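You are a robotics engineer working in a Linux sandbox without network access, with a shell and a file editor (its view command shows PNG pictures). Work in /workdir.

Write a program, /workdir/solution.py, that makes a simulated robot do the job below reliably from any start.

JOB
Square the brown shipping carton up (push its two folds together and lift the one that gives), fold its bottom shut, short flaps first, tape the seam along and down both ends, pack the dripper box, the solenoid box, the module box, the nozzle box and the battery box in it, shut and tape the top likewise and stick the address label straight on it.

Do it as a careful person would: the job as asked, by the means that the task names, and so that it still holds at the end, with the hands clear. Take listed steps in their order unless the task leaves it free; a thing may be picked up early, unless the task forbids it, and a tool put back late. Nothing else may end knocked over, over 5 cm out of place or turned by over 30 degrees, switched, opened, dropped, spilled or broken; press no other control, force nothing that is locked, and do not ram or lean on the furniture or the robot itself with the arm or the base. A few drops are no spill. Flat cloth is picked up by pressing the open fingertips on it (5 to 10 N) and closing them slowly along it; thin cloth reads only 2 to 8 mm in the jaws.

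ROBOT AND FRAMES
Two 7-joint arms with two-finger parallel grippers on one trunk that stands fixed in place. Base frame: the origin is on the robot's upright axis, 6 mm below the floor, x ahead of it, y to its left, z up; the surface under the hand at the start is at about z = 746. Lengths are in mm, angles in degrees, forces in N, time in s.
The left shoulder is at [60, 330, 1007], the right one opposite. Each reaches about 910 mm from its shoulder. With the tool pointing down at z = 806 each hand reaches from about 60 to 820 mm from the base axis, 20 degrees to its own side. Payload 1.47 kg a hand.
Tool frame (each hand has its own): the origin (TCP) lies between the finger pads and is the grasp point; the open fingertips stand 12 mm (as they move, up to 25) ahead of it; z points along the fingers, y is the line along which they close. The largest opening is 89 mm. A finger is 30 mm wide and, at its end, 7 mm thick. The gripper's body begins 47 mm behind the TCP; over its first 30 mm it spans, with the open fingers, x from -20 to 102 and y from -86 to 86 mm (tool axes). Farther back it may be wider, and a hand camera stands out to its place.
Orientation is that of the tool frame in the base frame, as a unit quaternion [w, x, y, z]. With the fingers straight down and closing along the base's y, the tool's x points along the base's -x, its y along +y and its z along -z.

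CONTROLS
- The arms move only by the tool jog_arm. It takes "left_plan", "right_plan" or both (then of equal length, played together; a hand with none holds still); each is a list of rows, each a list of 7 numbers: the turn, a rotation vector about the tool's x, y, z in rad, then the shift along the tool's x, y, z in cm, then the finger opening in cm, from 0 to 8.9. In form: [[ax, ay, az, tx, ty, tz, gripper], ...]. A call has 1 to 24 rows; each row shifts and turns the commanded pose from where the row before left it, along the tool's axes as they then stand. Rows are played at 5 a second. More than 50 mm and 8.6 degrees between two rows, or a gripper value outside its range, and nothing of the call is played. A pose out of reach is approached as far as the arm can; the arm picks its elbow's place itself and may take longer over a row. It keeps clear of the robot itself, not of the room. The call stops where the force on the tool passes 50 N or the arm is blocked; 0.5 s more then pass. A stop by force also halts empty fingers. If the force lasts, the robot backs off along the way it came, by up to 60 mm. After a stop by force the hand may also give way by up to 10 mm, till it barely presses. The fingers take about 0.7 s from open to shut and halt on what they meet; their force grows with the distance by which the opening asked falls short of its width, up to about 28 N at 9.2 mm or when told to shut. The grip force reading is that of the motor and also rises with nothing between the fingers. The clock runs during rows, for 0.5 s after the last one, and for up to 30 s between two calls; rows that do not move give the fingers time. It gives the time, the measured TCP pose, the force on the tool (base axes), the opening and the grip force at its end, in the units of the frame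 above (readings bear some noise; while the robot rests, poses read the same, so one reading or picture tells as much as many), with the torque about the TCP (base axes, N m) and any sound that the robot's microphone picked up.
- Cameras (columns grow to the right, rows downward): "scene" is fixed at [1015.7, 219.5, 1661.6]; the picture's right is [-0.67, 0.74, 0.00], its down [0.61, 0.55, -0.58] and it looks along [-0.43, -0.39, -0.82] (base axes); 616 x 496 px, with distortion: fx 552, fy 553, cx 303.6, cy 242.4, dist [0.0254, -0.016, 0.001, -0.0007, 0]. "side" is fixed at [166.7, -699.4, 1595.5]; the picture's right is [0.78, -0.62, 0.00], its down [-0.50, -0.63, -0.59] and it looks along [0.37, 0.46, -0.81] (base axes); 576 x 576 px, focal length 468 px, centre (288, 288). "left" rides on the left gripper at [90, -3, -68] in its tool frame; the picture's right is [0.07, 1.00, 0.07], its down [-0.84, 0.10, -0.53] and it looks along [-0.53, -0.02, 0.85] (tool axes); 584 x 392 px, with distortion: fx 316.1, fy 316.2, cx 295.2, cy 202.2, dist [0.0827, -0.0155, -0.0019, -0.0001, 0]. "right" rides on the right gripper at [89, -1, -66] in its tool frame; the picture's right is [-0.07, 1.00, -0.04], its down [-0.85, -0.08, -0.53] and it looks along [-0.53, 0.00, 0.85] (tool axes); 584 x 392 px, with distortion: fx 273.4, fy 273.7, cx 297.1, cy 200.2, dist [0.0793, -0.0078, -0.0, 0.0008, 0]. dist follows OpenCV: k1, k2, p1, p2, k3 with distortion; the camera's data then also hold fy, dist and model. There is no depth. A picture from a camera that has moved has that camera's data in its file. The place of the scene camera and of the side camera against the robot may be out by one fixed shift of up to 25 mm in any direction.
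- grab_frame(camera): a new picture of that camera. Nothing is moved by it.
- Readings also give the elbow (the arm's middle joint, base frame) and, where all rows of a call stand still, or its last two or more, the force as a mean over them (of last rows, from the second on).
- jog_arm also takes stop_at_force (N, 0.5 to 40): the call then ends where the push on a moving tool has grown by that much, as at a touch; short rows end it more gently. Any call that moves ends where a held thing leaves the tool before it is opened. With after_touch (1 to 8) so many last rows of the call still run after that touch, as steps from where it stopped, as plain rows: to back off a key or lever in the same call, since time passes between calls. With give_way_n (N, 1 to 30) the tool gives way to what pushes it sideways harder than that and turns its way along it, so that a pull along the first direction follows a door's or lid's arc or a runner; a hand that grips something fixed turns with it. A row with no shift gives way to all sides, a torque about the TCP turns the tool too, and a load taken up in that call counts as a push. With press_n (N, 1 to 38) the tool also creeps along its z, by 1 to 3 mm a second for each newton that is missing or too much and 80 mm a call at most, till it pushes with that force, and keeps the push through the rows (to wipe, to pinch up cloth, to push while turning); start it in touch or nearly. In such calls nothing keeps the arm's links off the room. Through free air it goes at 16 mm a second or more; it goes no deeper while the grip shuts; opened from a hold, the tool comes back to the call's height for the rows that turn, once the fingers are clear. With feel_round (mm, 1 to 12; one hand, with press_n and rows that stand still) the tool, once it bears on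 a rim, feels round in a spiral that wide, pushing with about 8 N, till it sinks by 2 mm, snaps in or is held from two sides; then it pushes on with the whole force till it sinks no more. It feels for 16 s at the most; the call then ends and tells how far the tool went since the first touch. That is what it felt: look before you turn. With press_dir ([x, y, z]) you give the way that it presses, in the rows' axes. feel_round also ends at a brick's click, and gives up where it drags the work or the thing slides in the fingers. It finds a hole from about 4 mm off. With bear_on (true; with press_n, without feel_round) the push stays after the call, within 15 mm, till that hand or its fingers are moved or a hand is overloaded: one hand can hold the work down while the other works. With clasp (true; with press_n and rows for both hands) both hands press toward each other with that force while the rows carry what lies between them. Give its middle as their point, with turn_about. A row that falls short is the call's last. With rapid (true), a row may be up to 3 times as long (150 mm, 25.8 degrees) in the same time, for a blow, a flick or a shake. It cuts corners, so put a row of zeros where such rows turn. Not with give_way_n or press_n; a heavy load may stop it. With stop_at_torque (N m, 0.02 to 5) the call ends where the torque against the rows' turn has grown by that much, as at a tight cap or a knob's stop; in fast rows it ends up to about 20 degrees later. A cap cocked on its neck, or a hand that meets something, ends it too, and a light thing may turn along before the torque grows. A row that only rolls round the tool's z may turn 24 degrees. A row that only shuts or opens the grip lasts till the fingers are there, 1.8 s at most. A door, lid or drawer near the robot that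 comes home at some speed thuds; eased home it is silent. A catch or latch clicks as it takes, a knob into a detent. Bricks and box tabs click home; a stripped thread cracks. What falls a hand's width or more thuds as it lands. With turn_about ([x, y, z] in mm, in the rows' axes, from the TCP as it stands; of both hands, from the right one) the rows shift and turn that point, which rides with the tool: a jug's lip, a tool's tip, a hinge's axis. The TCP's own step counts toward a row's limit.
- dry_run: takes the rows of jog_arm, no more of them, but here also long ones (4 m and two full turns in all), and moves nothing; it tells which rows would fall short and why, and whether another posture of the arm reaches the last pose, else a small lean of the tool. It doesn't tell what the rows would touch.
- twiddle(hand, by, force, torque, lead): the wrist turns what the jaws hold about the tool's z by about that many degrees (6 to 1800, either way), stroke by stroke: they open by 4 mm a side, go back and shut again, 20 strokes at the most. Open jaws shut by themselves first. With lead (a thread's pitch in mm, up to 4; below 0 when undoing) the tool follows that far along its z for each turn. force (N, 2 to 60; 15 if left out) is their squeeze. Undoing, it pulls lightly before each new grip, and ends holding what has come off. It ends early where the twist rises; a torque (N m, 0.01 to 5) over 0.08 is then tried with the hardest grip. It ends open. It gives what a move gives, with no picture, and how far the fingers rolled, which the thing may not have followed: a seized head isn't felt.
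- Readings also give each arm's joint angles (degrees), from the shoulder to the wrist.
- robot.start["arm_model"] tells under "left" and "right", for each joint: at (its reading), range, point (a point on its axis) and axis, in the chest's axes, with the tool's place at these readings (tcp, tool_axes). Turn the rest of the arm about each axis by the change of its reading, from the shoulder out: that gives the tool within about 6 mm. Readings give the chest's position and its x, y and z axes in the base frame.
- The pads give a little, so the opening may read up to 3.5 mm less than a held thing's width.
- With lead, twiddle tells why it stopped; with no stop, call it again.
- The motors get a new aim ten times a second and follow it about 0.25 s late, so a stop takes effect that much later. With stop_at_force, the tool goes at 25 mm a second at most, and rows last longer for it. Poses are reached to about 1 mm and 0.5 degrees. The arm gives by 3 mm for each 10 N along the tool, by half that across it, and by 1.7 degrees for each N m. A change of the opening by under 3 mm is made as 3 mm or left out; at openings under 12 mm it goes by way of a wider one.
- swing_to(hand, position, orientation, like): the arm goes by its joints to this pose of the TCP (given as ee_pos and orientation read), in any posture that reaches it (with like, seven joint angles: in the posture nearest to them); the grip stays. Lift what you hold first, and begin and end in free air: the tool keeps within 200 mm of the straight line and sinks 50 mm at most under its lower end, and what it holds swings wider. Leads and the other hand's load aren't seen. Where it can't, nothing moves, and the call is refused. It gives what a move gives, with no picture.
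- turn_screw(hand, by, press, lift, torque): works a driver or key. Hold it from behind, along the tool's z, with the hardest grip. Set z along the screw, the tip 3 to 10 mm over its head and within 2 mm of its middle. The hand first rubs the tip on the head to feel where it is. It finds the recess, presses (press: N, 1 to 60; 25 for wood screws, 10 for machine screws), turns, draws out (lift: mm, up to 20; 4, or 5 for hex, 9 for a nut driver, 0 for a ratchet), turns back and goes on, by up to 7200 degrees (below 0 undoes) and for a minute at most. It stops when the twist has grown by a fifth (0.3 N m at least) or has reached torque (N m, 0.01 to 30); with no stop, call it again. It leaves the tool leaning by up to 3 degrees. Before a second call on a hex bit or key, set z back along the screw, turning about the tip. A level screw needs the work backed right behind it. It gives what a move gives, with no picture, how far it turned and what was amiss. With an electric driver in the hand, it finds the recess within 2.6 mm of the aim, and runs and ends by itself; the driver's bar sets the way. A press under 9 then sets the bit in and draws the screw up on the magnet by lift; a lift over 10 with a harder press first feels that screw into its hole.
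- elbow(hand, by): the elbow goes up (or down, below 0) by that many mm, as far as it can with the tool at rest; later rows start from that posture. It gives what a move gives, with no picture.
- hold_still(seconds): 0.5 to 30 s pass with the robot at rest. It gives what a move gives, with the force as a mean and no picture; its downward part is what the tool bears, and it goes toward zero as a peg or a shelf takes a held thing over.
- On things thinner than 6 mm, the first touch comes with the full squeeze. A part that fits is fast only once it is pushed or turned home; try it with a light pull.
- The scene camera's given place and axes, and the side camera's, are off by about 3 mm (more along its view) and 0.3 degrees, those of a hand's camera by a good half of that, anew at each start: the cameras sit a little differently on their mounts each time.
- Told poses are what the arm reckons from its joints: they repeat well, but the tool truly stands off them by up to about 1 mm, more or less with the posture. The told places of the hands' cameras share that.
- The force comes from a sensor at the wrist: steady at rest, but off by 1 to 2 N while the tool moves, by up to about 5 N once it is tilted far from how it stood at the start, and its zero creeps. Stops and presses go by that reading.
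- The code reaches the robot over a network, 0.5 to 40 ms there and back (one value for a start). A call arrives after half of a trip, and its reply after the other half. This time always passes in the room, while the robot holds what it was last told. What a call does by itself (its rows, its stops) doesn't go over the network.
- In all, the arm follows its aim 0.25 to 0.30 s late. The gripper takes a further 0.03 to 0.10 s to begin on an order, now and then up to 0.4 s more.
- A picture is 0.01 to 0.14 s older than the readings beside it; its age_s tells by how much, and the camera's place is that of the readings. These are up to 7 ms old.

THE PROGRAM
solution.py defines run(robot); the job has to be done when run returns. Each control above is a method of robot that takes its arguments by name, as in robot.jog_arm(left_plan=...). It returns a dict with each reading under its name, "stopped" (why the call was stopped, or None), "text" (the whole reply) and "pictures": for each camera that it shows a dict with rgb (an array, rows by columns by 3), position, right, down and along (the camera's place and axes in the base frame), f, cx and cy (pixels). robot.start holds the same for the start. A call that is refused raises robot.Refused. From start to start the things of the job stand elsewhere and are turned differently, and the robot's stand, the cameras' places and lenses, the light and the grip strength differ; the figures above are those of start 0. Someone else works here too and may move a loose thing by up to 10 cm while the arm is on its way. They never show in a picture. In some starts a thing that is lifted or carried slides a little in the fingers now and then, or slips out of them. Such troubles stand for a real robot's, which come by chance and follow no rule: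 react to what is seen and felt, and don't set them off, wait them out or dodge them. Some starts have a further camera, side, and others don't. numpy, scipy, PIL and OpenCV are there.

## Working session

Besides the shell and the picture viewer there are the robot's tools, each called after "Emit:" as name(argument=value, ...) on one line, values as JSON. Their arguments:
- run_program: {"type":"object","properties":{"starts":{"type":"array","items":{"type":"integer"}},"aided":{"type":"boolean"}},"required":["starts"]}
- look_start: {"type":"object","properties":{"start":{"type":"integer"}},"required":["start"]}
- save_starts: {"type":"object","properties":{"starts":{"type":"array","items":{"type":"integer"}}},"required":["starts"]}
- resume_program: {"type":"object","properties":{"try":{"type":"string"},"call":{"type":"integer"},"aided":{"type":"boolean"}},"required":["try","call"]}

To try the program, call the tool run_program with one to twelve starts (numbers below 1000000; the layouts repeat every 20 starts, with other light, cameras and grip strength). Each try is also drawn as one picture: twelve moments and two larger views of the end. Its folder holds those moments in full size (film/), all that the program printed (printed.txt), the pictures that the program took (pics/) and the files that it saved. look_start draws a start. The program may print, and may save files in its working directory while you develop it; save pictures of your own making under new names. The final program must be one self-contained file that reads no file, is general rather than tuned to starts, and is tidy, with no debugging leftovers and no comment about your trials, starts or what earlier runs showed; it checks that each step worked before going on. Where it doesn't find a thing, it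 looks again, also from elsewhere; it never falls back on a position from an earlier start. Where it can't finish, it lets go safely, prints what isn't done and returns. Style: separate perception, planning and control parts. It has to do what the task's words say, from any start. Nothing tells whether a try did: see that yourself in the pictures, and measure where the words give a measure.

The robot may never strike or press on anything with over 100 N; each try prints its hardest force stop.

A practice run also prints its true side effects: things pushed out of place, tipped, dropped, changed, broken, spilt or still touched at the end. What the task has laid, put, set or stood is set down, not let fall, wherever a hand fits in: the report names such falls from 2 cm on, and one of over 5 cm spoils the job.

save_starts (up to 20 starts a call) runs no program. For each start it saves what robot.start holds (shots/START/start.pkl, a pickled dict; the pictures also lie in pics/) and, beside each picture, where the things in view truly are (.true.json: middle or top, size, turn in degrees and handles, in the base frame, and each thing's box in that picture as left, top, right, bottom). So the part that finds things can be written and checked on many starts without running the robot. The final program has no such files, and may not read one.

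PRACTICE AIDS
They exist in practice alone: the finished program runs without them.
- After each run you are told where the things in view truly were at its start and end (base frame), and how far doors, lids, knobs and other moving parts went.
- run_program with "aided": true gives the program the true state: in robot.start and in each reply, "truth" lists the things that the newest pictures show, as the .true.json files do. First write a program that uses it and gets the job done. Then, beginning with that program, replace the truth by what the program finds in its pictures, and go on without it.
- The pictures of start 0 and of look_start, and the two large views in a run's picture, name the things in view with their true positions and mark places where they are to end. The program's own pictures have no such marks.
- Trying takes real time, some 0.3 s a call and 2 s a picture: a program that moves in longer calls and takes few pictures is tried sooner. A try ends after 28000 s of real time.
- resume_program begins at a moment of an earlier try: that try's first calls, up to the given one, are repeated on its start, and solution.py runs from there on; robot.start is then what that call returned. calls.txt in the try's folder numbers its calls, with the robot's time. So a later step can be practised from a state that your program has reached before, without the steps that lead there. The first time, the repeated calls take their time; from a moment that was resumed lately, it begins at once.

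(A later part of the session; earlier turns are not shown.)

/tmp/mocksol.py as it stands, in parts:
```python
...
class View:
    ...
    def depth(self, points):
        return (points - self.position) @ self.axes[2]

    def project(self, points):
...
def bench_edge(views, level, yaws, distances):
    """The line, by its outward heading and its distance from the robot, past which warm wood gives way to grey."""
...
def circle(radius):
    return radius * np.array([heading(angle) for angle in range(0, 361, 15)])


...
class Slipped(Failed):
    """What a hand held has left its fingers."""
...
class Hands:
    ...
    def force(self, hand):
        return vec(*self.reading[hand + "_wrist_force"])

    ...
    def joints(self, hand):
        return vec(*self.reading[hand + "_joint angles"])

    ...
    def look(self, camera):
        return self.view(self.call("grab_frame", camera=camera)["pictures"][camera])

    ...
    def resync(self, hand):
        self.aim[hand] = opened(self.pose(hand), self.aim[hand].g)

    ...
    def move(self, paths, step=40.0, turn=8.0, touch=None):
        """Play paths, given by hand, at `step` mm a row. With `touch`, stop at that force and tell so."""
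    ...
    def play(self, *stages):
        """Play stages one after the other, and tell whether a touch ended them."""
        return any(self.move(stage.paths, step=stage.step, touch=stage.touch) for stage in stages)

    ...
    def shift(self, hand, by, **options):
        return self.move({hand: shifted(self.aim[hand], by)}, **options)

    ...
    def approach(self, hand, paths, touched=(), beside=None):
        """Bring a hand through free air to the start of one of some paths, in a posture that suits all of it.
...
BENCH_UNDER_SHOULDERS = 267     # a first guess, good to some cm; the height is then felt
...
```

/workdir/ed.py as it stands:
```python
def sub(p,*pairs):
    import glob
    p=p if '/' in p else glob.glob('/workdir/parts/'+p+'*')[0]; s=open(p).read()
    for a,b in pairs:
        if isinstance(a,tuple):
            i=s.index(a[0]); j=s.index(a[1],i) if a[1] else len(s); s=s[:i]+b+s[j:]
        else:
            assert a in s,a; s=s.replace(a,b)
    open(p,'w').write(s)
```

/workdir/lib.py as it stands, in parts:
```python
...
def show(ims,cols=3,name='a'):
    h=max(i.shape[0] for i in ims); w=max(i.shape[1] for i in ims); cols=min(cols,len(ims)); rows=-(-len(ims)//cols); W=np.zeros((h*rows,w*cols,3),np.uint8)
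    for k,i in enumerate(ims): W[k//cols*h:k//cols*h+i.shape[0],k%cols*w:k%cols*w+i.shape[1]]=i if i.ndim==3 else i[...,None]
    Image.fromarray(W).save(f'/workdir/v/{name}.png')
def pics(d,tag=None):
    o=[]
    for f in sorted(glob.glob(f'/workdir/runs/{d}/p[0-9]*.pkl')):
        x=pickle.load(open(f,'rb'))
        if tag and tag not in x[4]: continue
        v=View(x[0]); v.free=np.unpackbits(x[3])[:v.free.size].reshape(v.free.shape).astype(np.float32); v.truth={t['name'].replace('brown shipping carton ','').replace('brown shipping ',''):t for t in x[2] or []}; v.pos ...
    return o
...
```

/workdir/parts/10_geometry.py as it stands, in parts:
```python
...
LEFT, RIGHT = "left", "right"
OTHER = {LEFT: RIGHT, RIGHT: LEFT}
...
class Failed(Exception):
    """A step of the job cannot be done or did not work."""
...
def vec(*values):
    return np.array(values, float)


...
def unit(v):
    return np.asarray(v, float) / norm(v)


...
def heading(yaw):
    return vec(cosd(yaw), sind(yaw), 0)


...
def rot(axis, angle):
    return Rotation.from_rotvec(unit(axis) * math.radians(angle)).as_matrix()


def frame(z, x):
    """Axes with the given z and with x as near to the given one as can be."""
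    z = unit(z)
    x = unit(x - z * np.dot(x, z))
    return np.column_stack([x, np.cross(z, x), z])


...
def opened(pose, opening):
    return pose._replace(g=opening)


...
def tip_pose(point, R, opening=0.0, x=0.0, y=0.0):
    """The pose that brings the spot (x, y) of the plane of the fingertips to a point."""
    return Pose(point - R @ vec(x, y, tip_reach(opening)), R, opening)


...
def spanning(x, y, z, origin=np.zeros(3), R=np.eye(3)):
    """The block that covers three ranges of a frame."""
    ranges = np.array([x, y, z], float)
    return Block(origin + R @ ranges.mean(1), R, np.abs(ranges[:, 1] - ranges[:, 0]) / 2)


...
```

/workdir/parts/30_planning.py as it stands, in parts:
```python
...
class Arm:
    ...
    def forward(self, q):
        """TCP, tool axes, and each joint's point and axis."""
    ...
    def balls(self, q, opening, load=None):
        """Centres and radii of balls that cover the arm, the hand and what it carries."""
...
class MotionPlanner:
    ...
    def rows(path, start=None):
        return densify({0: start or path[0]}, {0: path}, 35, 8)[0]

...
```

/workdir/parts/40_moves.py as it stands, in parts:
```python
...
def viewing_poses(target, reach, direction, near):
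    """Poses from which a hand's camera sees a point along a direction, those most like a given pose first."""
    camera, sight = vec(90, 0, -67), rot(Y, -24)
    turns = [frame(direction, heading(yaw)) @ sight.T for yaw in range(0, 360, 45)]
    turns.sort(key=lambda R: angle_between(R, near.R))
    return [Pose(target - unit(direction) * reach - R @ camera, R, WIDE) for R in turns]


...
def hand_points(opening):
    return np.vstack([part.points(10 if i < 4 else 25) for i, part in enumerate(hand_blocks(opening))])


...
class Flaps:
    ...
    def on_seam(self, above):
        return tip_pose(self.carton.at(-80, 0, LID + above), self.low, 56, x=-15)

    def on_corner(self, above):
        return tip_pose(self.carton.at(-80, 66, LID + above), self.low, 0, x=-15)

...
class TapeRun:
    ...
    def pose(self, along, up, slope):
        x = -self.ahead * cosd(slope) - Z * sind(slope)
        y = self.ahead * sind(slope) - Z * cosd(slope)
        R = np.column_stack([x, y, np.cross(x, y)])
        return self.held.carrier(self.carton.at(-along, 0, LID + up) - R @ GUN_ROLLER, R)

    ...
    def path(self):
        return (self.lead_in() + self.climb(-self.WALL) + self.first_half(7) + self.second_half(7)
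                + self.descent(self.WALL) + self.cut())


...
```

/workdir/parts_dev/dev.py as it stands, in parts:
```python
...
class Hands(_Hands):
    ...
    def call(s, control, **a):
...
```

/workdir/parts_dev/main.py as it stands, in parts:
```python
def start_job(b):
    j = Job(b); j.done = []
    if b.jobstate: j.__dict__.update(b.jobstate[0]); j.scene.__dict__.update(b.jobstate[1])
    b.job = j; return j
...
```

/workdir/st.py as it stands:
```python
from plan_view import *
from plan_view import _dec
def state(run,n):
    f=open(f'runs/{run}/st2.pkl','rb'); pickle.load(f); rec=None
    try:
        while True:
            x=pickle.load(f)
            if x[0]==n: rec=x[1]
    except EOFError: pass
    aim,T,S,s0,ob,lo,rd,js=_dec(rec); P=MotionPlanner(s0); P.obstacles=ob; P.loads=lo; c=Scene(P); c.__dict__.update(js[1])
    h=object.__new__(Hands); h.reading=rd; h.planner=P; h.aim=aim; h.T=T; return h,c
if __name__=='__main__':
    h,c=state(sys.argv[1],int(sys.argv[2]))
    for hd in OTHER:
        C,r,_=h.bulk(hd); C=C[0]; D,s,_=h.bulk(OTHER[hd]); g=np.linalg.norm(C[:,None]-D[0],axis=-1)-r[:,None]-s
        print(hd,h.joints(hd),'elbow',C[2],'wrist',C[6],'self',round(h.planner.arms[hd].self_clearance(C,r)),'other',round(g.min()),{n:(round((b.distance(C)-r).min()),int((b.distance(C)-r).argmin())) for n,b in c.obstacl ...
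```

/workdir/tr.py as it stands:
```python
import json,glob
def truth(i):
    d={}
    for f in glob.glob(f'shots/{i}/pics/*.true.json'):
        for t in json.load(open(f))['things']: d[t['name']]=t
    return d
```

View /workdir/runs/045_start43/film.png

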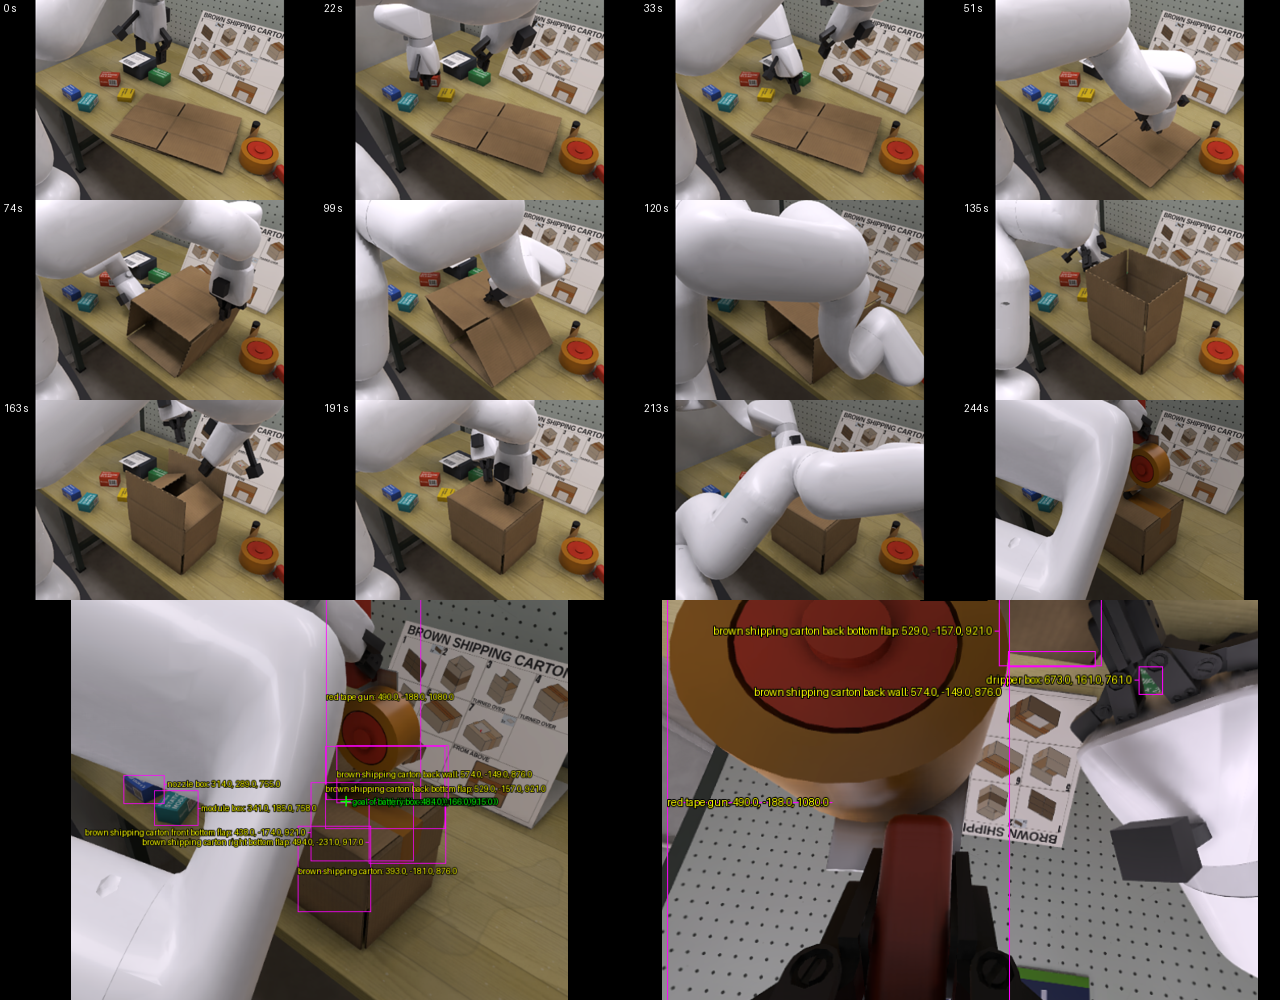

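```bash
cd /workdir && cat > parts_dev/x9.py <<'E'
def main(b):
    j = start_job(b)
    P = b.planner
    P.obstacles.update(wall=spanning((520, 3000), (-3000, 3000), (0, 3000), R=rot(Z, 100)), bench=spanning((0, 3000), (-3000, 3000), (0, 860)), back=spanning((640, 3000), (-3000, 3000), (0, 1040)))
    for hand, tgt, d in ((LEFT, vec(300, 600, 1250), vec(-0.45, 1, 0.05)), (LEFT, vec(600, 600, 1150), vec(0.3, 1, -0.1))):
        try:
            b.approach(hand, [[p] for r in (420, 350, 300) for dz in (0, -0.3) for p in viewing_poses(tgt + Z * dz * r, r, d + Z * dz, b.aim[hand])])
            b.look(hand)
        except NoWay: pass
E
./b x9
```

```text
(no output)
```

Emit:
run_program(starts=[43], aided=true)

```text
start 43: the program ran to its end; ended at 7 s after 4 calls; force stops 0; side effects: none; picture: runs/046_start43/film.png
truly, at the start (base frame, mm): brown shipping carton middle [497.0, -46.0, 741.0], turned -62.0 degrees; dripper box middle [673.0, 161.0, 761.0], turned 104.0 degrees; brown shipping carton inside top [462.0, -64.0, 833.0], turned -62.0 degrees; solenoid box middle [487.0, 274.0, 763.0], turned -43.0 degrees; module box middle [341.0, 185.0, 758.0], turned 37.0 degrees; nozzle box middle [314.0, 289.0, 755.0], turned -80.0 degrees; battery box middle [490.0, 144.0, 751.0], turned -137.0 degrees; address label middle [620.0, 275.0, 814.0], turned -79.0 degrees; brown shipping carton left bottom flap middle [410.0, -69.0, 748.0], turned to 0.0 degrees (shut 90.0, open 0.0); brown shipping carton left wall middle [488.0, -28.0, 748.0], turned to 2.0 degrees (shut 90.0, open 0.0); brown shipping carton front bottom flap middle [416.0, -88.0, 741.0], turned to 0.0 degrees (shut 90.0, open 0.0); brown shipping carton left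 top flap middle [565.0, 12.0, 748.0], turned to 0.0 degrees (shut 90.0, open 0.0); brown shipping carton front top flap middle [578.0, -4.0, 741.0], turned to 0.0 degrees (shut 90.0, open 0.0); brown shipping carton back bottom flap middle [499.0, -248.0, 751.0], turned to 0.0 degrees (shut 90.0, open 0.0); brown shipping carton back wall middle [580.0, -206.0, 751.0], turned to 178.0 degrees (shut 90.0, open 0.0); brown shipping carton right bottom flap middle [512.0, -264.0, 744.0], turned to -0.0 degrees (shut 90.0, open 0.0)
truly, at the end (base frame, mm): dripper box middle [673.0, 161.0, 761.0], turned 104.0 degrees; brown shipping carton inside top [462.0, -64.0, 833.0], turned -62.0 degrees; solenoid box middle [487.0, 274.0, 763.0], turned -43.0 degrees; module box middle [341.0, 185.0, 758.0], turned 37.0 degrees; nozzle box middle [314.0, 289.0, 755.0], turned -80.0 degrees; battery box middle [490.0, 144.0, 751.0], turned -137.0 degrees; address label middle [620.0, 275.0, 814.0], turned -79.0 degrees; brown shipping carton left bottom flap middle [410.0, -69.0, 748.0], turned to 0.0 degrees (shut 90.0, open 0.0); brown shipping carton left wall middle [488.0, -28.0, 748.0], turned to 2.0 degrees (shut 90.0, open 0.0); brown shipping carton front bottom flap middle [416.0, -88.0, 741.0], turned to 0.0 degrees (shut 90.0, open 0.0); brown shipping carton left top flap middle [565.0, 12.0, 748.0], turned to 0.0 degrees (shut 90.0, open 0.0); brown shipping carton front top flap middle [578.0, -4.0, 741.0], turned to 0.0 degrees (shut 90.0, open 0.0); brown shipping carton back bottom flap middle [499.0, -248.0, 751.0], turned to 0.0 degrees (shut 90.0, open 0.0); brown shipping carton back wall middle [580.0, -206.0, 751.0], turned to 178.0 degrees (shut 90.0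, open 0.0); brown shipping carton right bottom flap middle [512.0, -264.0, 744.0], turned to -0.0 degrees (shut 90.0, open 0.0); brown shipping carton back top flap middle [661.0, -163.0, 751.0], turned to 0.0 degrees (shut 90.0, open 0.0)
truly, parts that move: brown shipping carton left bottom flap turns from 90 (shut) to 0 (open) degrees: 0 at the start, 0 to 0 on the way, 0 at the end; brown shipping carton left wall turns from 90 (shut) to 0 (open) degrees: 2 at the start, 2 to 2 on the way, 2 at the end; brown shipping carton front bottom flap turns from 90 (shut) to 0 (open) degrees: 0 at the start, 0 to 0 on the way, 0 at the end; brown shipping carton left top flap turns from 90 (shut) to 0 (open) degrees: 0 at the start, 0 to 0 on the way, 0 at the end; brown shipping carton front top flap turns from 90 (shut) to 0 (open) degrees: 0 at the start, 0 to 0 on the way, 0 at the end; brown shipping carton back bottom flap turns from 90 (shut) to 0 (open) degrees: 0 at the start, 0 to 0 on the way, 0 at the end; brown shipping carton back wall turns from 90 (shut) to 0 (open) degrees: 178 at the start, 178 to 178 on the way, 178 at the end; brown shipping carton right bottom flap turns from 90 (shut) to 0 (open) degrees: -0 at the start, -0 to -0 on the way, -0 at the end
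#4 end, real 5s cpu 1s
```

```bash
cd /workdir && cat lib.py | head -60; cat > /tmp/a.py <<'E'
import sys; sys.path.insert(0,'/workdir')
from lib import *
vs=pics('046_start43'); ims=[]
for v in vs:
    im=np.ascontiguousarray(v.rgb[...,::-1]); print(v.position, v.axes[2])
    for s in range(-600,1100,200):
        for z in range(700,1700,200):
            p=heading(100)*590+heading(10)*s+Z*z
            if v.depth(p)>50:
                q=tuple(v.project(p).astype(int)); cv2.circle(im,q,2,(0,0,255),-1); cv2.putText(im,f'{s},{z}',q,0,.3,(0,0,255))
    ims.append(im)
cv2.imwrite('v/a.png',np.hstack(ims))
E
python3 /tmp/a.py
```

```text
import glob, pickle
exec(''.join(open(f).read() for f in sorted(glob.glob('/workdir/parts/*.py'))))
np.set_printoptions(precision=1, suppress=True, linewidth=200)
def start(k): return pickle.load(open(f'/workdir/shots/{k}/start.pkl','rb'))
from PIL import Image
def pic(run,n,cam): 
    x=pickle.load(open(glob.glob(f'/workdir/runs/{run:03d}_*/p{n:04d}_{cam}.pkl')[0],'rb')); return View(x[0]),x[1],x[2]
def ortho(v,O,a,b,ra,rb,res=.25,grid=20):
    A=np.arange(*ra,res); B=np.arange(*rb,res)
    im=v.sample(O+A[None,:,None]*a+B[:,None,None]*b,v.rgb).copy()
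    if grid:
        o=im.copy()
        for x in range(math.ceil(ra[0]/grid)*grid,int(ra[1]),grid): k=int((x-ra[0])/res); cv2.line(o,(k,0),(k,len(B)),(0,255,255),1); cv2.putText(im,str(x),(k+2,12),0,.4,(255,255,0)); cv2.putText(o,str(x),(k+2,12),0,.4,(255,255,0))
        for x in range(math.ceil(rb[0]/grid)*grid,int(rb[1]),grid): k=int((x-rb[0])/res); cv2.line(o,(0,k),(len(A),k),(0,255,255),1); cv2.putText(im,str(x),(2,k-2),0,.4,(255,255,0)); cv2.putText(o,str(x),(2,k-2),0,.4,(255,255,0))
        im=(im*.7+o*.3).astype(np.uint8)
    return im
def show(ims,cols=3,name='a'):
    h=max(i.shape[0] for i in ims); w=max(i.shape[1] for i in ims); cols=min(cols,len(ims)); rows=-(-len(ims)//cols); W=np.zeros((h*rows,w*cols,3),np.uint8)
    for k,i in enumerate(ims): W[k//cols*h:k//cols*h+i.shape[0],k%cols*w:k%cols*w+i.shape[1]]=i if i.ndim==3 else i[...,None]
    Image.fromarray(W).save(f'/workdir/v/{name}.png')
def pics(d,tag=None):
    o=[]
    for f in sorted(glob.glob(f'/workdir/runs/{d}/p[0-9]*.pkl')):
        x=pickle.load(open(f,'rb'))
        if tag and tag not in x[4]: continue
        v=View(x[0]); v.free=np.unpackbits(x[3])[:v.free.size].reshape(v.free.shape).astype(np.float32); v.truth={t['name'].replace('brown shipping carton ','').replace('brown shipping ',''):t for t in x[2] or []}; v.poses={h:Pose(*p[2]) for h,p in x[1].items()}; v.file=f; v.tag=x[4]; o.append(v)
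    return o
from types import SimpleNamespace as NS
from tr import truth as _truth
def truth(k): return {n.replace('brown shipping carton ','').replace('brown shipping ',''):t for n,t in _truth(k).items()}
def sviews(k):
    s=start(k); h=Hands(NS(start=s)); return [h.view(s['pictures'][c]) for c in OTHER]
def tblock(t): return Block(vec(*t['centre']),rot(Z,t['yaw']),vec(*t['size'])/2)
[ 467.6  224.6 1219.6] [-0.4  0.9 -0.2]
[ 478.9  197.6 1191.9] [ 0.2  1.  -0.1]
```

View /workdir/v/a.png

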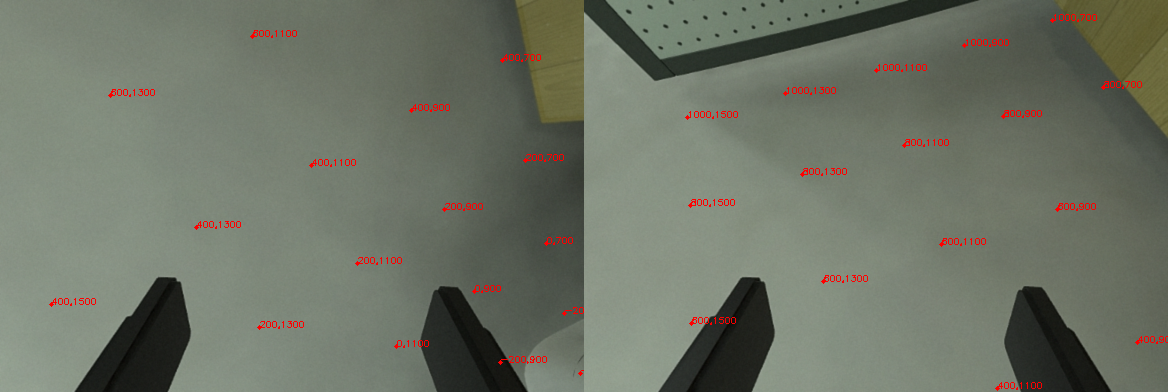

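```bash
cd /workdir && cat > parts_dev/x9.py <<'E'
def main(b):
    j = start_job(b)
    P = b.planner
    level = P.arms[LEFT].shoulder[2] - BENCH_UNDER_SHOULDERS
    views = [b.look(hand) for hand in OTHER]
    end = bench_edge(views, level, np.arange(56, 125.), np.arange(250, 1000, 4.)); print(end)
    P.obstacles.update(wall=spanning((end.distance + 20, 3000), (-3000, 3000), (0, 3000), R=rot(Z, end.yaw)), bench=spanning((0, 3000), (-3000, 3000), (0, 860)), back=spanning((700, 3000), (-3000, 3000), (0, 1040)))
    n, t = heading(end.yaw), heading(end.yaw - 90)
    for s, z in ((450, 1100), (650, 1100), (250, 1350)):
        pt = n * (end.distance - 10) + t * s + Z * z
        poses = [tip_pose(pt, frame(n - Z * k, x)) for k in (0.3, 1, 0) for x in (t, -t, Z, -Z)]
        try:
            b.approach(LEFT, [[p] for p in poses])
        except NoWay: continue
        hit = b.shift(LEFT, n * 130, step=5, touch=3)
        p = b.pose(LEFT); pts = p.p + hand_points(0) @ p.R.T
        print('hit', hit, s, z, (pts @ n).max() - end.distance, b.force(LEFT))
        b.shift(LEFT, -n * 100)
E
./b x9
```

```text
(no output)
```

Emit:
run_program(starts=[43], aided=true)

```text
start 43: the program ran to its end; ended at 27 s after 14 calls; force stops 0; side effects: none; picture: runs/047_start43/film.png
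truly, at the start (base frame, mm): brown shipping carton middle [497.0, -46.0, 741.0], turned -62.0 degrees; dripper box middle [673.0, 161.0, 761.0], turned 104.0 degrees; brown shipping carton inside top [462.0, -64.0, 833.0], turned -62.0 degrees; solenoid box middle [487.0, 274.0, 763.0], turned -43.0 degrees; module box middle [341.0, 185.0, 758.0], turned 37.0 degrees; nozzle box middle [314.0, 289.0, 755.0], turned -80.0 degrees; battery box middle [490.0, 144.0, 751.0], turned -137.0 degrees; address label middle [620.0, 275.0, 814.0], turned -79.0 degrees; brown shipping carton left bottom flap middle [410.0, -69.0, 748.0], turned to 0.0 degrees (shut 90.0, open 0.0); brown shipping carton left wall middle [488.0, -28.0, 748.0], turned to 2.0 degrees (shut 90.0, open 0.0); brown shipping carton front bottom flap middle [416.0, -88.0, 741.0], turned to 0.0 degrees (shut 90.0, open 0.0); brown shipping carton left top flap middle [565.0, 12.0, 748.0], turned to 0.0 degrees (shut 90.0, open 0.0); brown shipping carton front top flap middle [578.0, -4.0, 741.0], turned to 0.0 degrees (shut 90.0, open 0.0); brown shipping carton back bottom flap middle [499.0, -248.0, 751.0], turned to 0.0 degrees (shut 90.0, open 0.0); brown shipping carton back wall middle [580.0, -206.0, 751.0], turned to 178.0 degrees (shut 90.0, open 0.0); brown shipping carton right bottom flap middle [512.0, -264.0, 744.0], turned to -0.0 degrees (shut 90.0, open 0.0)
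truly, at the end (base frame, mm): brown shipping carton middle [497.0, -46.0, 741.0], turned -62.0 degrees; dripper box middle [673.0, 161.0, 761.0], turned 104.0 degrees; brown shipping carton inside top [462.0, -64.0, 833.0], turned -62.0 degrees; solenoid box middle [487.0, 274.0, 763.0], turned -43.0 degrees; module box middle [341.0, 185.0, 758.0], turned 37.0 degrees; nozzle box middle [314.0, 289.0, 755.0], turned -80.0 degrees; battery box middle [490.0, 144.0, 751.0], turned -137.0 degrees; address label middle [620.0, 275.0, 814.0], turned -79.0 degrees; brown shipping carton left bottom flap middle [410.0, -69.0, 748.0], turned to 0.0 degrees (shut 90.0, open 0.0); brown shipping carton left wall middle [488.0, -28.0, 748.0], turned to 2.0 degrees (shut 90.0, open 0.0); brown shipping carton front bottom flap middle [416.0, -88.0, 741.0], turned to 0.0 degrees (shut 90.0, open 0.0); brown shipping carton left top flap middle [565.0, 12.0, 748.0], turned to 0.0 degrees (shut 90.0, open 0.0); brown shipping carton front top flap middle [578.0, -4.0, 741.0], turned to 0.0 degrees (shut 90.0, open 0.0); brown shipping carton back bottom flap middle [499.0, -248.0, 751.0], turned to 0.0 degrees (shut 90.0, open 0.0); brown shipping carton back wall middle [580.0, -206.0, 751.0], turned to 178.0 degrees (shut 90.0, open 0.0); brown shipping carton right bottom flap middle [512.0, -264.0, 744.0], turned to -0.0 degrees (shut 90.0, open 0.0)
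truly, parts that move: brown shipping carton left bottom flap turns from 90 (shut) to 0 (open) degrees: 0 at the start, 0 to 0 on the way, 0 at the end; brown shipping carton left wall turns from 90 (shut) to 0 (open) degrees: 2 at the start, 2 to 2 on the way, 2 at the end; brown shipping carton front bottom flap turns from 90 (shut) to 0 (open) degrees: 0 at the start, 0 to 0 on the way, 0 at the end; brown shipping carton left top flap turns from 90 (shut) to 0 (open) degrees: 0 at the start, 0 to 0 on the way, 0 at the end; brown shipping carton front top flap turns from 90 (shut) to 0 (open) degrees: 0 at the start, 0 to 0 on the way, 0 at the end; brown shipping carton back bottom flap turns from 90 (shut) to 0 (open) degrees: 0 at the start, 0 to 0 on the way, 0 at the end; brown shipping carton back wall turns from 90 (shut) to 0 (open) degrees: 178 at the start, 178 to 178 on the way, 178 at the end; brown shipping carton right bottom flap turns from 90 (shut) to 0 (open) degrees: -0 at the start, -0 to -0 on the way, -0 at the end
Edge(yaw=np.float64(100.0), distance=np.float64(520.0))
hit True 450 1100 60.954034270915145 [ 1.1  0.  -0.2]
hit True 650 1100 63.5441329711789 [ 1.1  0.2 -0.6]
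hit True 250 1350 58.935166020444626 [ 0.5  0.1 -0.4]
#14 end, real 19s cpu 1s
```

```bash
cd /workdir && cat > /tmp/a.py <<'E'
import sys; sys.path.insert(0,'/workdir')
from st import *
np.set_printoptions(precision=2)
h,c=state('045_start43',29)
arm=h.planner.arms[LEFT]; p,R,pts,ax=arm.forward(h.joints(LEFT)); n=heading(100)
el,wr=pts[3],pts[4]; al=ax[4]*np.sign(ax[4]@(wr-el)); off=unit((wr-el)-al*((wr-el)@al))
print('elbow model',el,'reading',h.reading['left_elbow'],'wrist',wr,'n in (axis,along,off)',n@ax[3],n@al,n@off,'dist',578-n@el, 578-n@vec(*h.reading['left_elbow']))
print(pts, (wr-el)@al,(wr-el)@off,(wr-el)@ax[3])
C,r=arm.balls(h.joints(LEFT),0); print(578-C@n-r)
E
python3 /tmp/a.py; grep -l "leant" runs/*/trace.txt runs/*/printed.txt | head -20
```

```text
elbow model [  40.56  474.04 1266.69] reading [41.0, 473.9, 1267.1] wrist [ 369.13  351.03 1251.28] n in (axis,along,off) 0.7806620115104057 -0.5753819153050692 0.24371577279807233 dist 118.20916277361658 118.4191811318588
[[  60.    330.   1006.9 ]
 [  60.    330.   1006.9 ]
 [  -8.09  481.38 1248.41]
 [  40.56  474.04 1266.69]
 [ 369.13  351.03 1251.28]
 [ 369.13  351.03 1251.28]
 [ 441.39  305.88 1162.21]] 342.5195299629684 77.48562185300703 -0.016930766134660897
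[117.98  72.71  36.6  121.76 122.97  86.17 131.33 183.11 238.4  282.27 367.4  314.11 345.15 307.08 327.52 305.88 302.33 290.79 369.13 366.09 394.13 318.01 368.41 364.79 360.8  357.18]
runs/039_start2/trace.txt
runs/045_start43/trace.txt
runs/013_start16/printed.txt
runs/039_start2/printed.txt
runs/045_start43/printed.txt
```

```bash
cd /workdir && cat > parts_dev/x9.py <<'E'
def main(b):
    j = start_job(b)
    P = b.planner; arm = P.arms[LEFT]
    tgt = vec(50, 430, 1280)
    try:
        b.approach(RIGHT, [[p] for d in (vec(-.5,1,0), vec(-.7,1,-.2), vec(-.3,1,-.1)) for r in (560, 650, 750) for p in viewing_poses(tgt, r, d, b.aim[RIGHT])]); b.look(RIGHT)
    except NoWay: pass
    b.look('side'); b.look('scene')
    n = heading(100)
    for k in range(16):
        try: b.shift(LEFT, vec(-2.2, 10, 4.6), step=5); t = ''
        except Failed as e: t = str(e)
        C, r = arm.balls(b.joints(LEFT), 0)
        print(k, b.joints(LEFT), b.reading['left_elbow'], (578 - C @ n - r)[:6], t)
        if t: break
    b.look(RIGHT)
E
./b x9 045_start43 29
```

```text
(no output)
```

Emit:
resume_program(try="045_start43", call=29)

```text
start 43: the program ran to its end; ended at 57 s after 8 calls; force stops 0; side effects: none; picture: runs/048_start43/film.png
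truly, at the start (base frame, mm): brown shipping carton middle [497.0, -46.0, 741.0], turned -62.0 degrees; dripper box middle [673.0, 161.0, 761.0], turned 104.0 degrees; brown shipping carton inside top [462.0, -64.0, 833.0], turned -62.0 degrees; solenoid box middle [487.0, 274.0, 763.0], turned -43.0 degrees; module box middle [341.0, 185.0, 758.0], turned 37.0 degrees; nozzle box middle [314.0, 289.0, 755.0], turned -80.0 degrees; battery box middle [490.0, 144.0, 751.0], turned -137.0 degrees; address label middle [620.0, 275.0, 814.0], turned -79.0 degrees; brown shipping carton left bottom flap middle [410.0, -69.0, 748.0], turned to 0.0 degrees (shut 90.0, open 0.0); brown shipping carton left wall middle [488.0, -28.0, 748.0], turned to 2.0 degrees (shut 90.0, open 0.0); brown shipping carton front bottom flap middle [416.0, -88.0, 741.0], turned to 0.0 degrees (shut 90.0, open 0.0); brown shipping carton left top flap middle [565.0, 12.0, 748.0], turned to 0.0 degrees (shut 90.0, open 0.0); brown shipping carton front top flap middle [578.0, -4.0, 741.0], turned to 0.0 degrees (shut 90.0, open 0.0); brown shipping carton back bottom flap middle [499.0, -248.0, 751.0], turned to 0.0 degrees (shut 90.0, open 0.0); brown shipping carton back wall middle [580.0, -206.0, 751.0], turned to 178.0 degrees (shut 90.0, open 0.0); brown shipping carton right bottom flap middle [512.0, -264.0, 744.0], turned to -0.0 degrees (shut 90.0, open 0.0)
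truly, at the end (base frame, mm): brown shipping carton middle [490.0, -39.0, 741.0], turned -81.0 degrees; dripper box middle [673.0, 161.0, 761.0], turned 104.0 degrees; brown shipping carton inside top [450.0, -45.0, 833.0], turned -81.0 degrees; solenoid box middle [487.0, 274.0, 763.0], turned -43.0 degrees; module box middle [341.0, 185.0, 758.0], turned 37.0 degrees; nozzle box middle [314.0, 289.0, 755.0], turned -80.0 degrees; battery box middle [490.0, 144.0, 751.0], turned -137.0 degrees; address label middle [620.0, 275.0, 814.0], turned -79.0 degrees; label feeder middle [645.0, 280.0, 777.0], turned -79.0 degrees; brown shipping carton left wall middle [486.0, -19.0, 748.0], turned to 2.0 degrees (shut 90.0, open 0.0); brown shipping carton left top flap middle [573.0, -6.0, 748.0], turned to 0.0 degrees (shut 90.0, open 0.0); brown shipping carton left bottom flap middle [400.0, -33.0, 748.0], turned to 0.0 degrees (shut 90.0, open 0.0)
truly, parts that move: brown shipping carton left bottom flap turns from 90 (shut) to 0 (open) degrees: 0 at the start, 0 to 0 on the way, 0 at the end; brown shipping carton left wall turns from 90 (shut) to 0 (open) degrees: 2 at the start, 2 to 2 on the way, 2 at the end; brown shipping carton front bottom flap turns from 90 (shut) to 0 (open) degrees: 0 at the start, 0 to 0 on the way, 0 at the end; brown shipping carton left top flap turns from 90 (shut) to 0 (open) degrees: 0 at the start, 0 to 0 on the way, 0 at the end; brown shipping carton front top flap turns from 90 (shut) to 0 (open) degrees: 0 at the start, 0 to 0 on the way, 0 at the end; brown shipping carton back bottom flap turns from 90 (shut) to 0 (open) degrees: 0 at the start, 0 to 0 on the way, 0 at the end; brown shipping carton back wall turns from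 90 (shut) to 0 (open) degrees: 178 at the start, 178 to 178 on the way, 178 at the end; brown shipping carton right bottom flap turns from 90 (shut) to 0 (open) degrees: -0 at the start, -0 to -0 on the way, -0 at the end
0 [-114.9   35.9  128.1  128.3  -21.1   72.2 -130.4] [35.9, 479.0, 1263.1] [115.4  68.6  30.6 115.2 115.4  77.7] 
#36 {'the left forearm leant on something, up to 29 N': ''}
1 [-115.5   36.7  128.5  127.8  -21.8   73.7 -130.9] [33.0, 482.1, 1261.1] [114.1  66.4  27.5 111.8 111.2  72.9] the left forearm leant on something, up to 29 N
#37 end, real 6s cpu 1s
```

```bash
cd /workdir && cat > /tmp/a.py <<'E'
import sys; sys.path.insert(0,'/workdir')
from st import *
from lib import pics
h,c=state('048_start43',37); arm=h.planner.arms[LEFT]; C,r=arm.balls(h.joints(LEFT),0)
vs=pics('048_start43'); ims=[]
for v in vs[1:]:
    im=np.ascontiguousarray(v.rgb); print(v.position, v.axes[2])
    for cc,rr in zip(C[:10],r):
        if v.depth(cc)>50: cv2.circle(im,tuple(v.project(cc).astype(int)),int(rr*v.K[0,0]/v.depth(cc)),(255,0,0),1)
    ims.append(im)
show(ims,3)
E
python3 /tmp/a.py
```

```text
[  262.1 -1257.2  1982.4] [ 0.2  0.7 -0.7]
[  64.7 -655.2 1410.2] [ 0.5  0.6 -0.6]
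[ 295.   -73.2 1273.6] [-0.5  0.9 -0. ]
```

View /workdir/v/a.png

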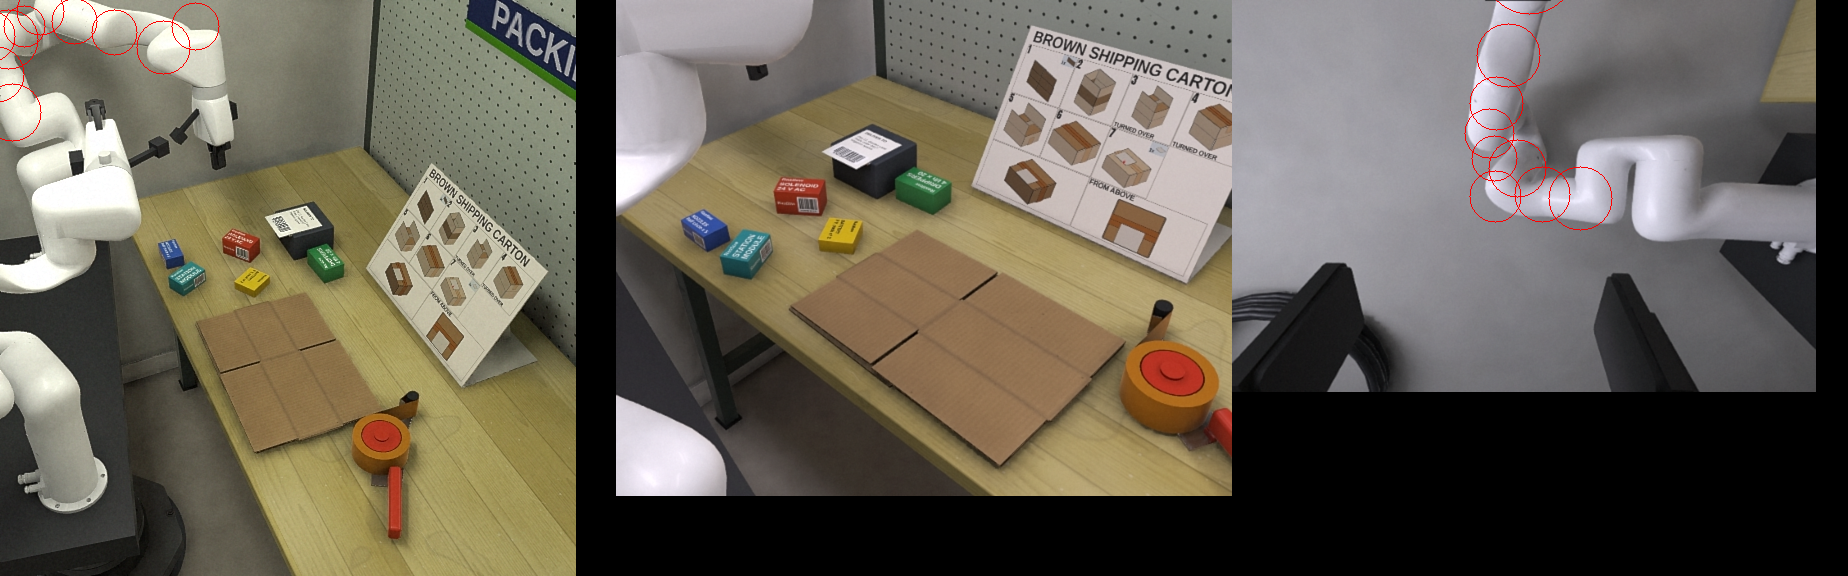

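```bash
cd /workdir
cat > /tmp/e.py <<'E'
import sys; sys.path.insert(0,'/workdir')
from ed import sub
sub('30',("elbow + 20 * axes[..., 3, :]","elbow + 55 * axes[..., 3, :]"),("p - 290 * R[..., 2]","p - 270 * R[..., 2]"))
sub('55',("WALL_GAP = 70 ","WALL_GAP = 58 "))
sub('10',("import math\n","import math\nimport re\n"))
sub('50',(("        for first in range(0, count, size):","    def play("),'''        for first in range(0, count, size):
            part = {hand: [self.aim[hand]] + rows[hand][first:first + size] for hand in paths}
            plans = {hand + "_plan": list(map(self.row, poses, poses[1:])) for hand, poses in part.items()}
            reply = self.call("jog_arm", **plans, **options)
            self.aim.update({hand: poses[-1] for hand, poses in part.items()})
            trouble = reply["stopped"] or next((key for key in reply if "out of reach" in key or "leant on" in key), None)
            if not trouble:
                continue
            idle = {hand: [self.aim[hand]] for hand in OTHER}
            for hand in OTHER:
                self.resync(hand)
            if touch is not None and "as much as was asked" in trouble:
                return True
            self.check_stop(trouble)
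            played = first + int(re.search(r"row (\\d+)", trouble)[1]) - 1
            return self.move({**idle, **{hand: rows[hand][played:] for hand in paths}}, step, turn, touch)
        return False

    def check_stop(self, trouble):
        """Raise what a stop means. Fingers that only pressed on a thing also report it as lost, which is harmless."""
        if "left the tool" not in trouble:
            raise Failed(trouble)
        if any(load is not None and f"({OTHER[hand]} hand)" not in trouble for hand, load in self.planner.loads.items()):
            raise Slipped(trouble)

'''),('''                    raise (Slipped if "left the tool" in reply["stopped"] else Failed)(reply["stopped"])''','''                    self.check_stop(reply["stopped"])'''))
sub('40',("        return [self.on_seam(20), self.on_corner(20), self.on_corner(0)]","        return [opened(self.on_seam(20), 62), self.on_corner(20), self.on_corner(0)]"))
E
python3 /tmp/e.py; N=2 timeout 570 ./mk $(seq 0 19)
```

```text
--- 0 == #279 cpu11 stick the label on  S  16 ([480, -225], -85) 1s; U 19 ([480, -225], -85) 1s;
--- 1 == #296 cpu17 stick the label on  room to square 26 ([460, -286], -102) 1s; S  20 ([420, -225], -80) 1s; U 17 ([420, -225], -80) 2s;
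--- 2 == #279 cpu8 stick the label on  S  18 ([480, -165], -80) 1s; U 16 ([480, -165], -80) 1s;
--- 3 == #289 cpu16 stick the label on  room to square 23 ([480, -129], -82) 1s; S  23 ([480, -165], -80) 0s; U 22 ([450, -135], -80) 6s;
--- 4 == #297 cpu14 stick the label on  room to square 19 ([442, -180], -74) 1s; S  19 ([465, -165], -80) 1s; U 16 ([465, -165], -80) 2s;
--- 5 == #278 cpu11 stick the label on  S  18 ([480, -165], -80) 0s; U 25 ([480, -195], -85) 3s;
--- 6 == #301 cpu18 stick the label on  room to square 23 ([527, -245], -83) 1s; S  26 ([480, -195], -85) 1s; U 19 ([480, -225], -80) 5s; way to get hol 39 [] 0s;
--- 7 == #302 cpu15 stick the label on  room to square 23 ([475, -229], -82) 1s; S  23 ([480, -165], -80) 0s; U 15 ([510, -195], -90) 4s;
--- 8 == #288 cpu11 stick the label on  S  18 ([465, -210], -85) 1s; U 19 ([450, -240], -80) 2s;
--- 9 == #291 cpu20 stick the label on  S  20 ([465, -210], -80) 2s; U 20 ([525, -210], -80) 5s;
--- 10 == #285 cpu13 stick the label on  room to square 33 ([528, -119], -86) 1s; S  22 ([525, -165], -80) 1s; U 19 ([525, -165], -80) 1s;
--- 11 == #326 cpu54 stick the label on  room to square 28 ([523, -244], -106) 4s; S  12 ([540, -165], -80) 27s; U 16 ([525, -210], -85) 4s; way to get hol 56 [] 1s; way to get hol 29 [] 1s;
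--- 12 == #282 cpu12 stick the label on  S  25 ([465, -210], -85) 1s; U 21 ([495, -195], -80) 1s;
--- 13 == #284 cpu13 stick the label on  S  23 ([480, -165], -80) 1s; U 16 ([480, -135], -85) 2s;
--- 14 == #282 cpu9 stick the label on  S  21 ([450, -165], -80) 0s; U 22 ([450, -165], -80) 1s;
--- 15 == #3 cpu0 survey the bench  room to square 0 [] 1s;
EXC square:1928 > <lambda>:2337 > open_up:1915 > drag:1897 > dragging:1384 > chosen:2308 > chosen:1312 Failed('there is no room to square the carton')
--- 16 == #278 cpu9 stick the label on  S  18 ([465, -105], -80) 0s; U 16 ([465, -105], -80) 1s;
--- 17 == #288 cpu16 stick the label on  S  18 ([480, -210], -80) 1s; U 17 ([510, -210], -75) 5s;
--- 18 == #244 cpu85 fold the top shut  room to square 17 ([412, -351], -108) 12s; S  6 ([435, -315], -85) 24s; U 13 ([465, -285], -85) 37s; room to clasp  13 [] 0s;
why right -1 [  61.  -87.  -54.  141.  -80.   70. -159.] self 123 {'other': (-1, 29, 9, 0, 3)} slack 16 J 7 jump 13 bend 115 lost 0 / 43
EXC tape:2049 > lay_tape:2026 > _approach:2281 > approach:1652 NoWay('the right arm finds no clear way')
--- 19 == #283 cpu12 stick the label on  room to square 33 ([462, -137], -77) 1s; S  28 ([480, -165], -80) 1s; U 17 ([450, -165], -85) 2s;
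```

```bash
cd /workdir && ./b ""
```

```text
(no output)
```

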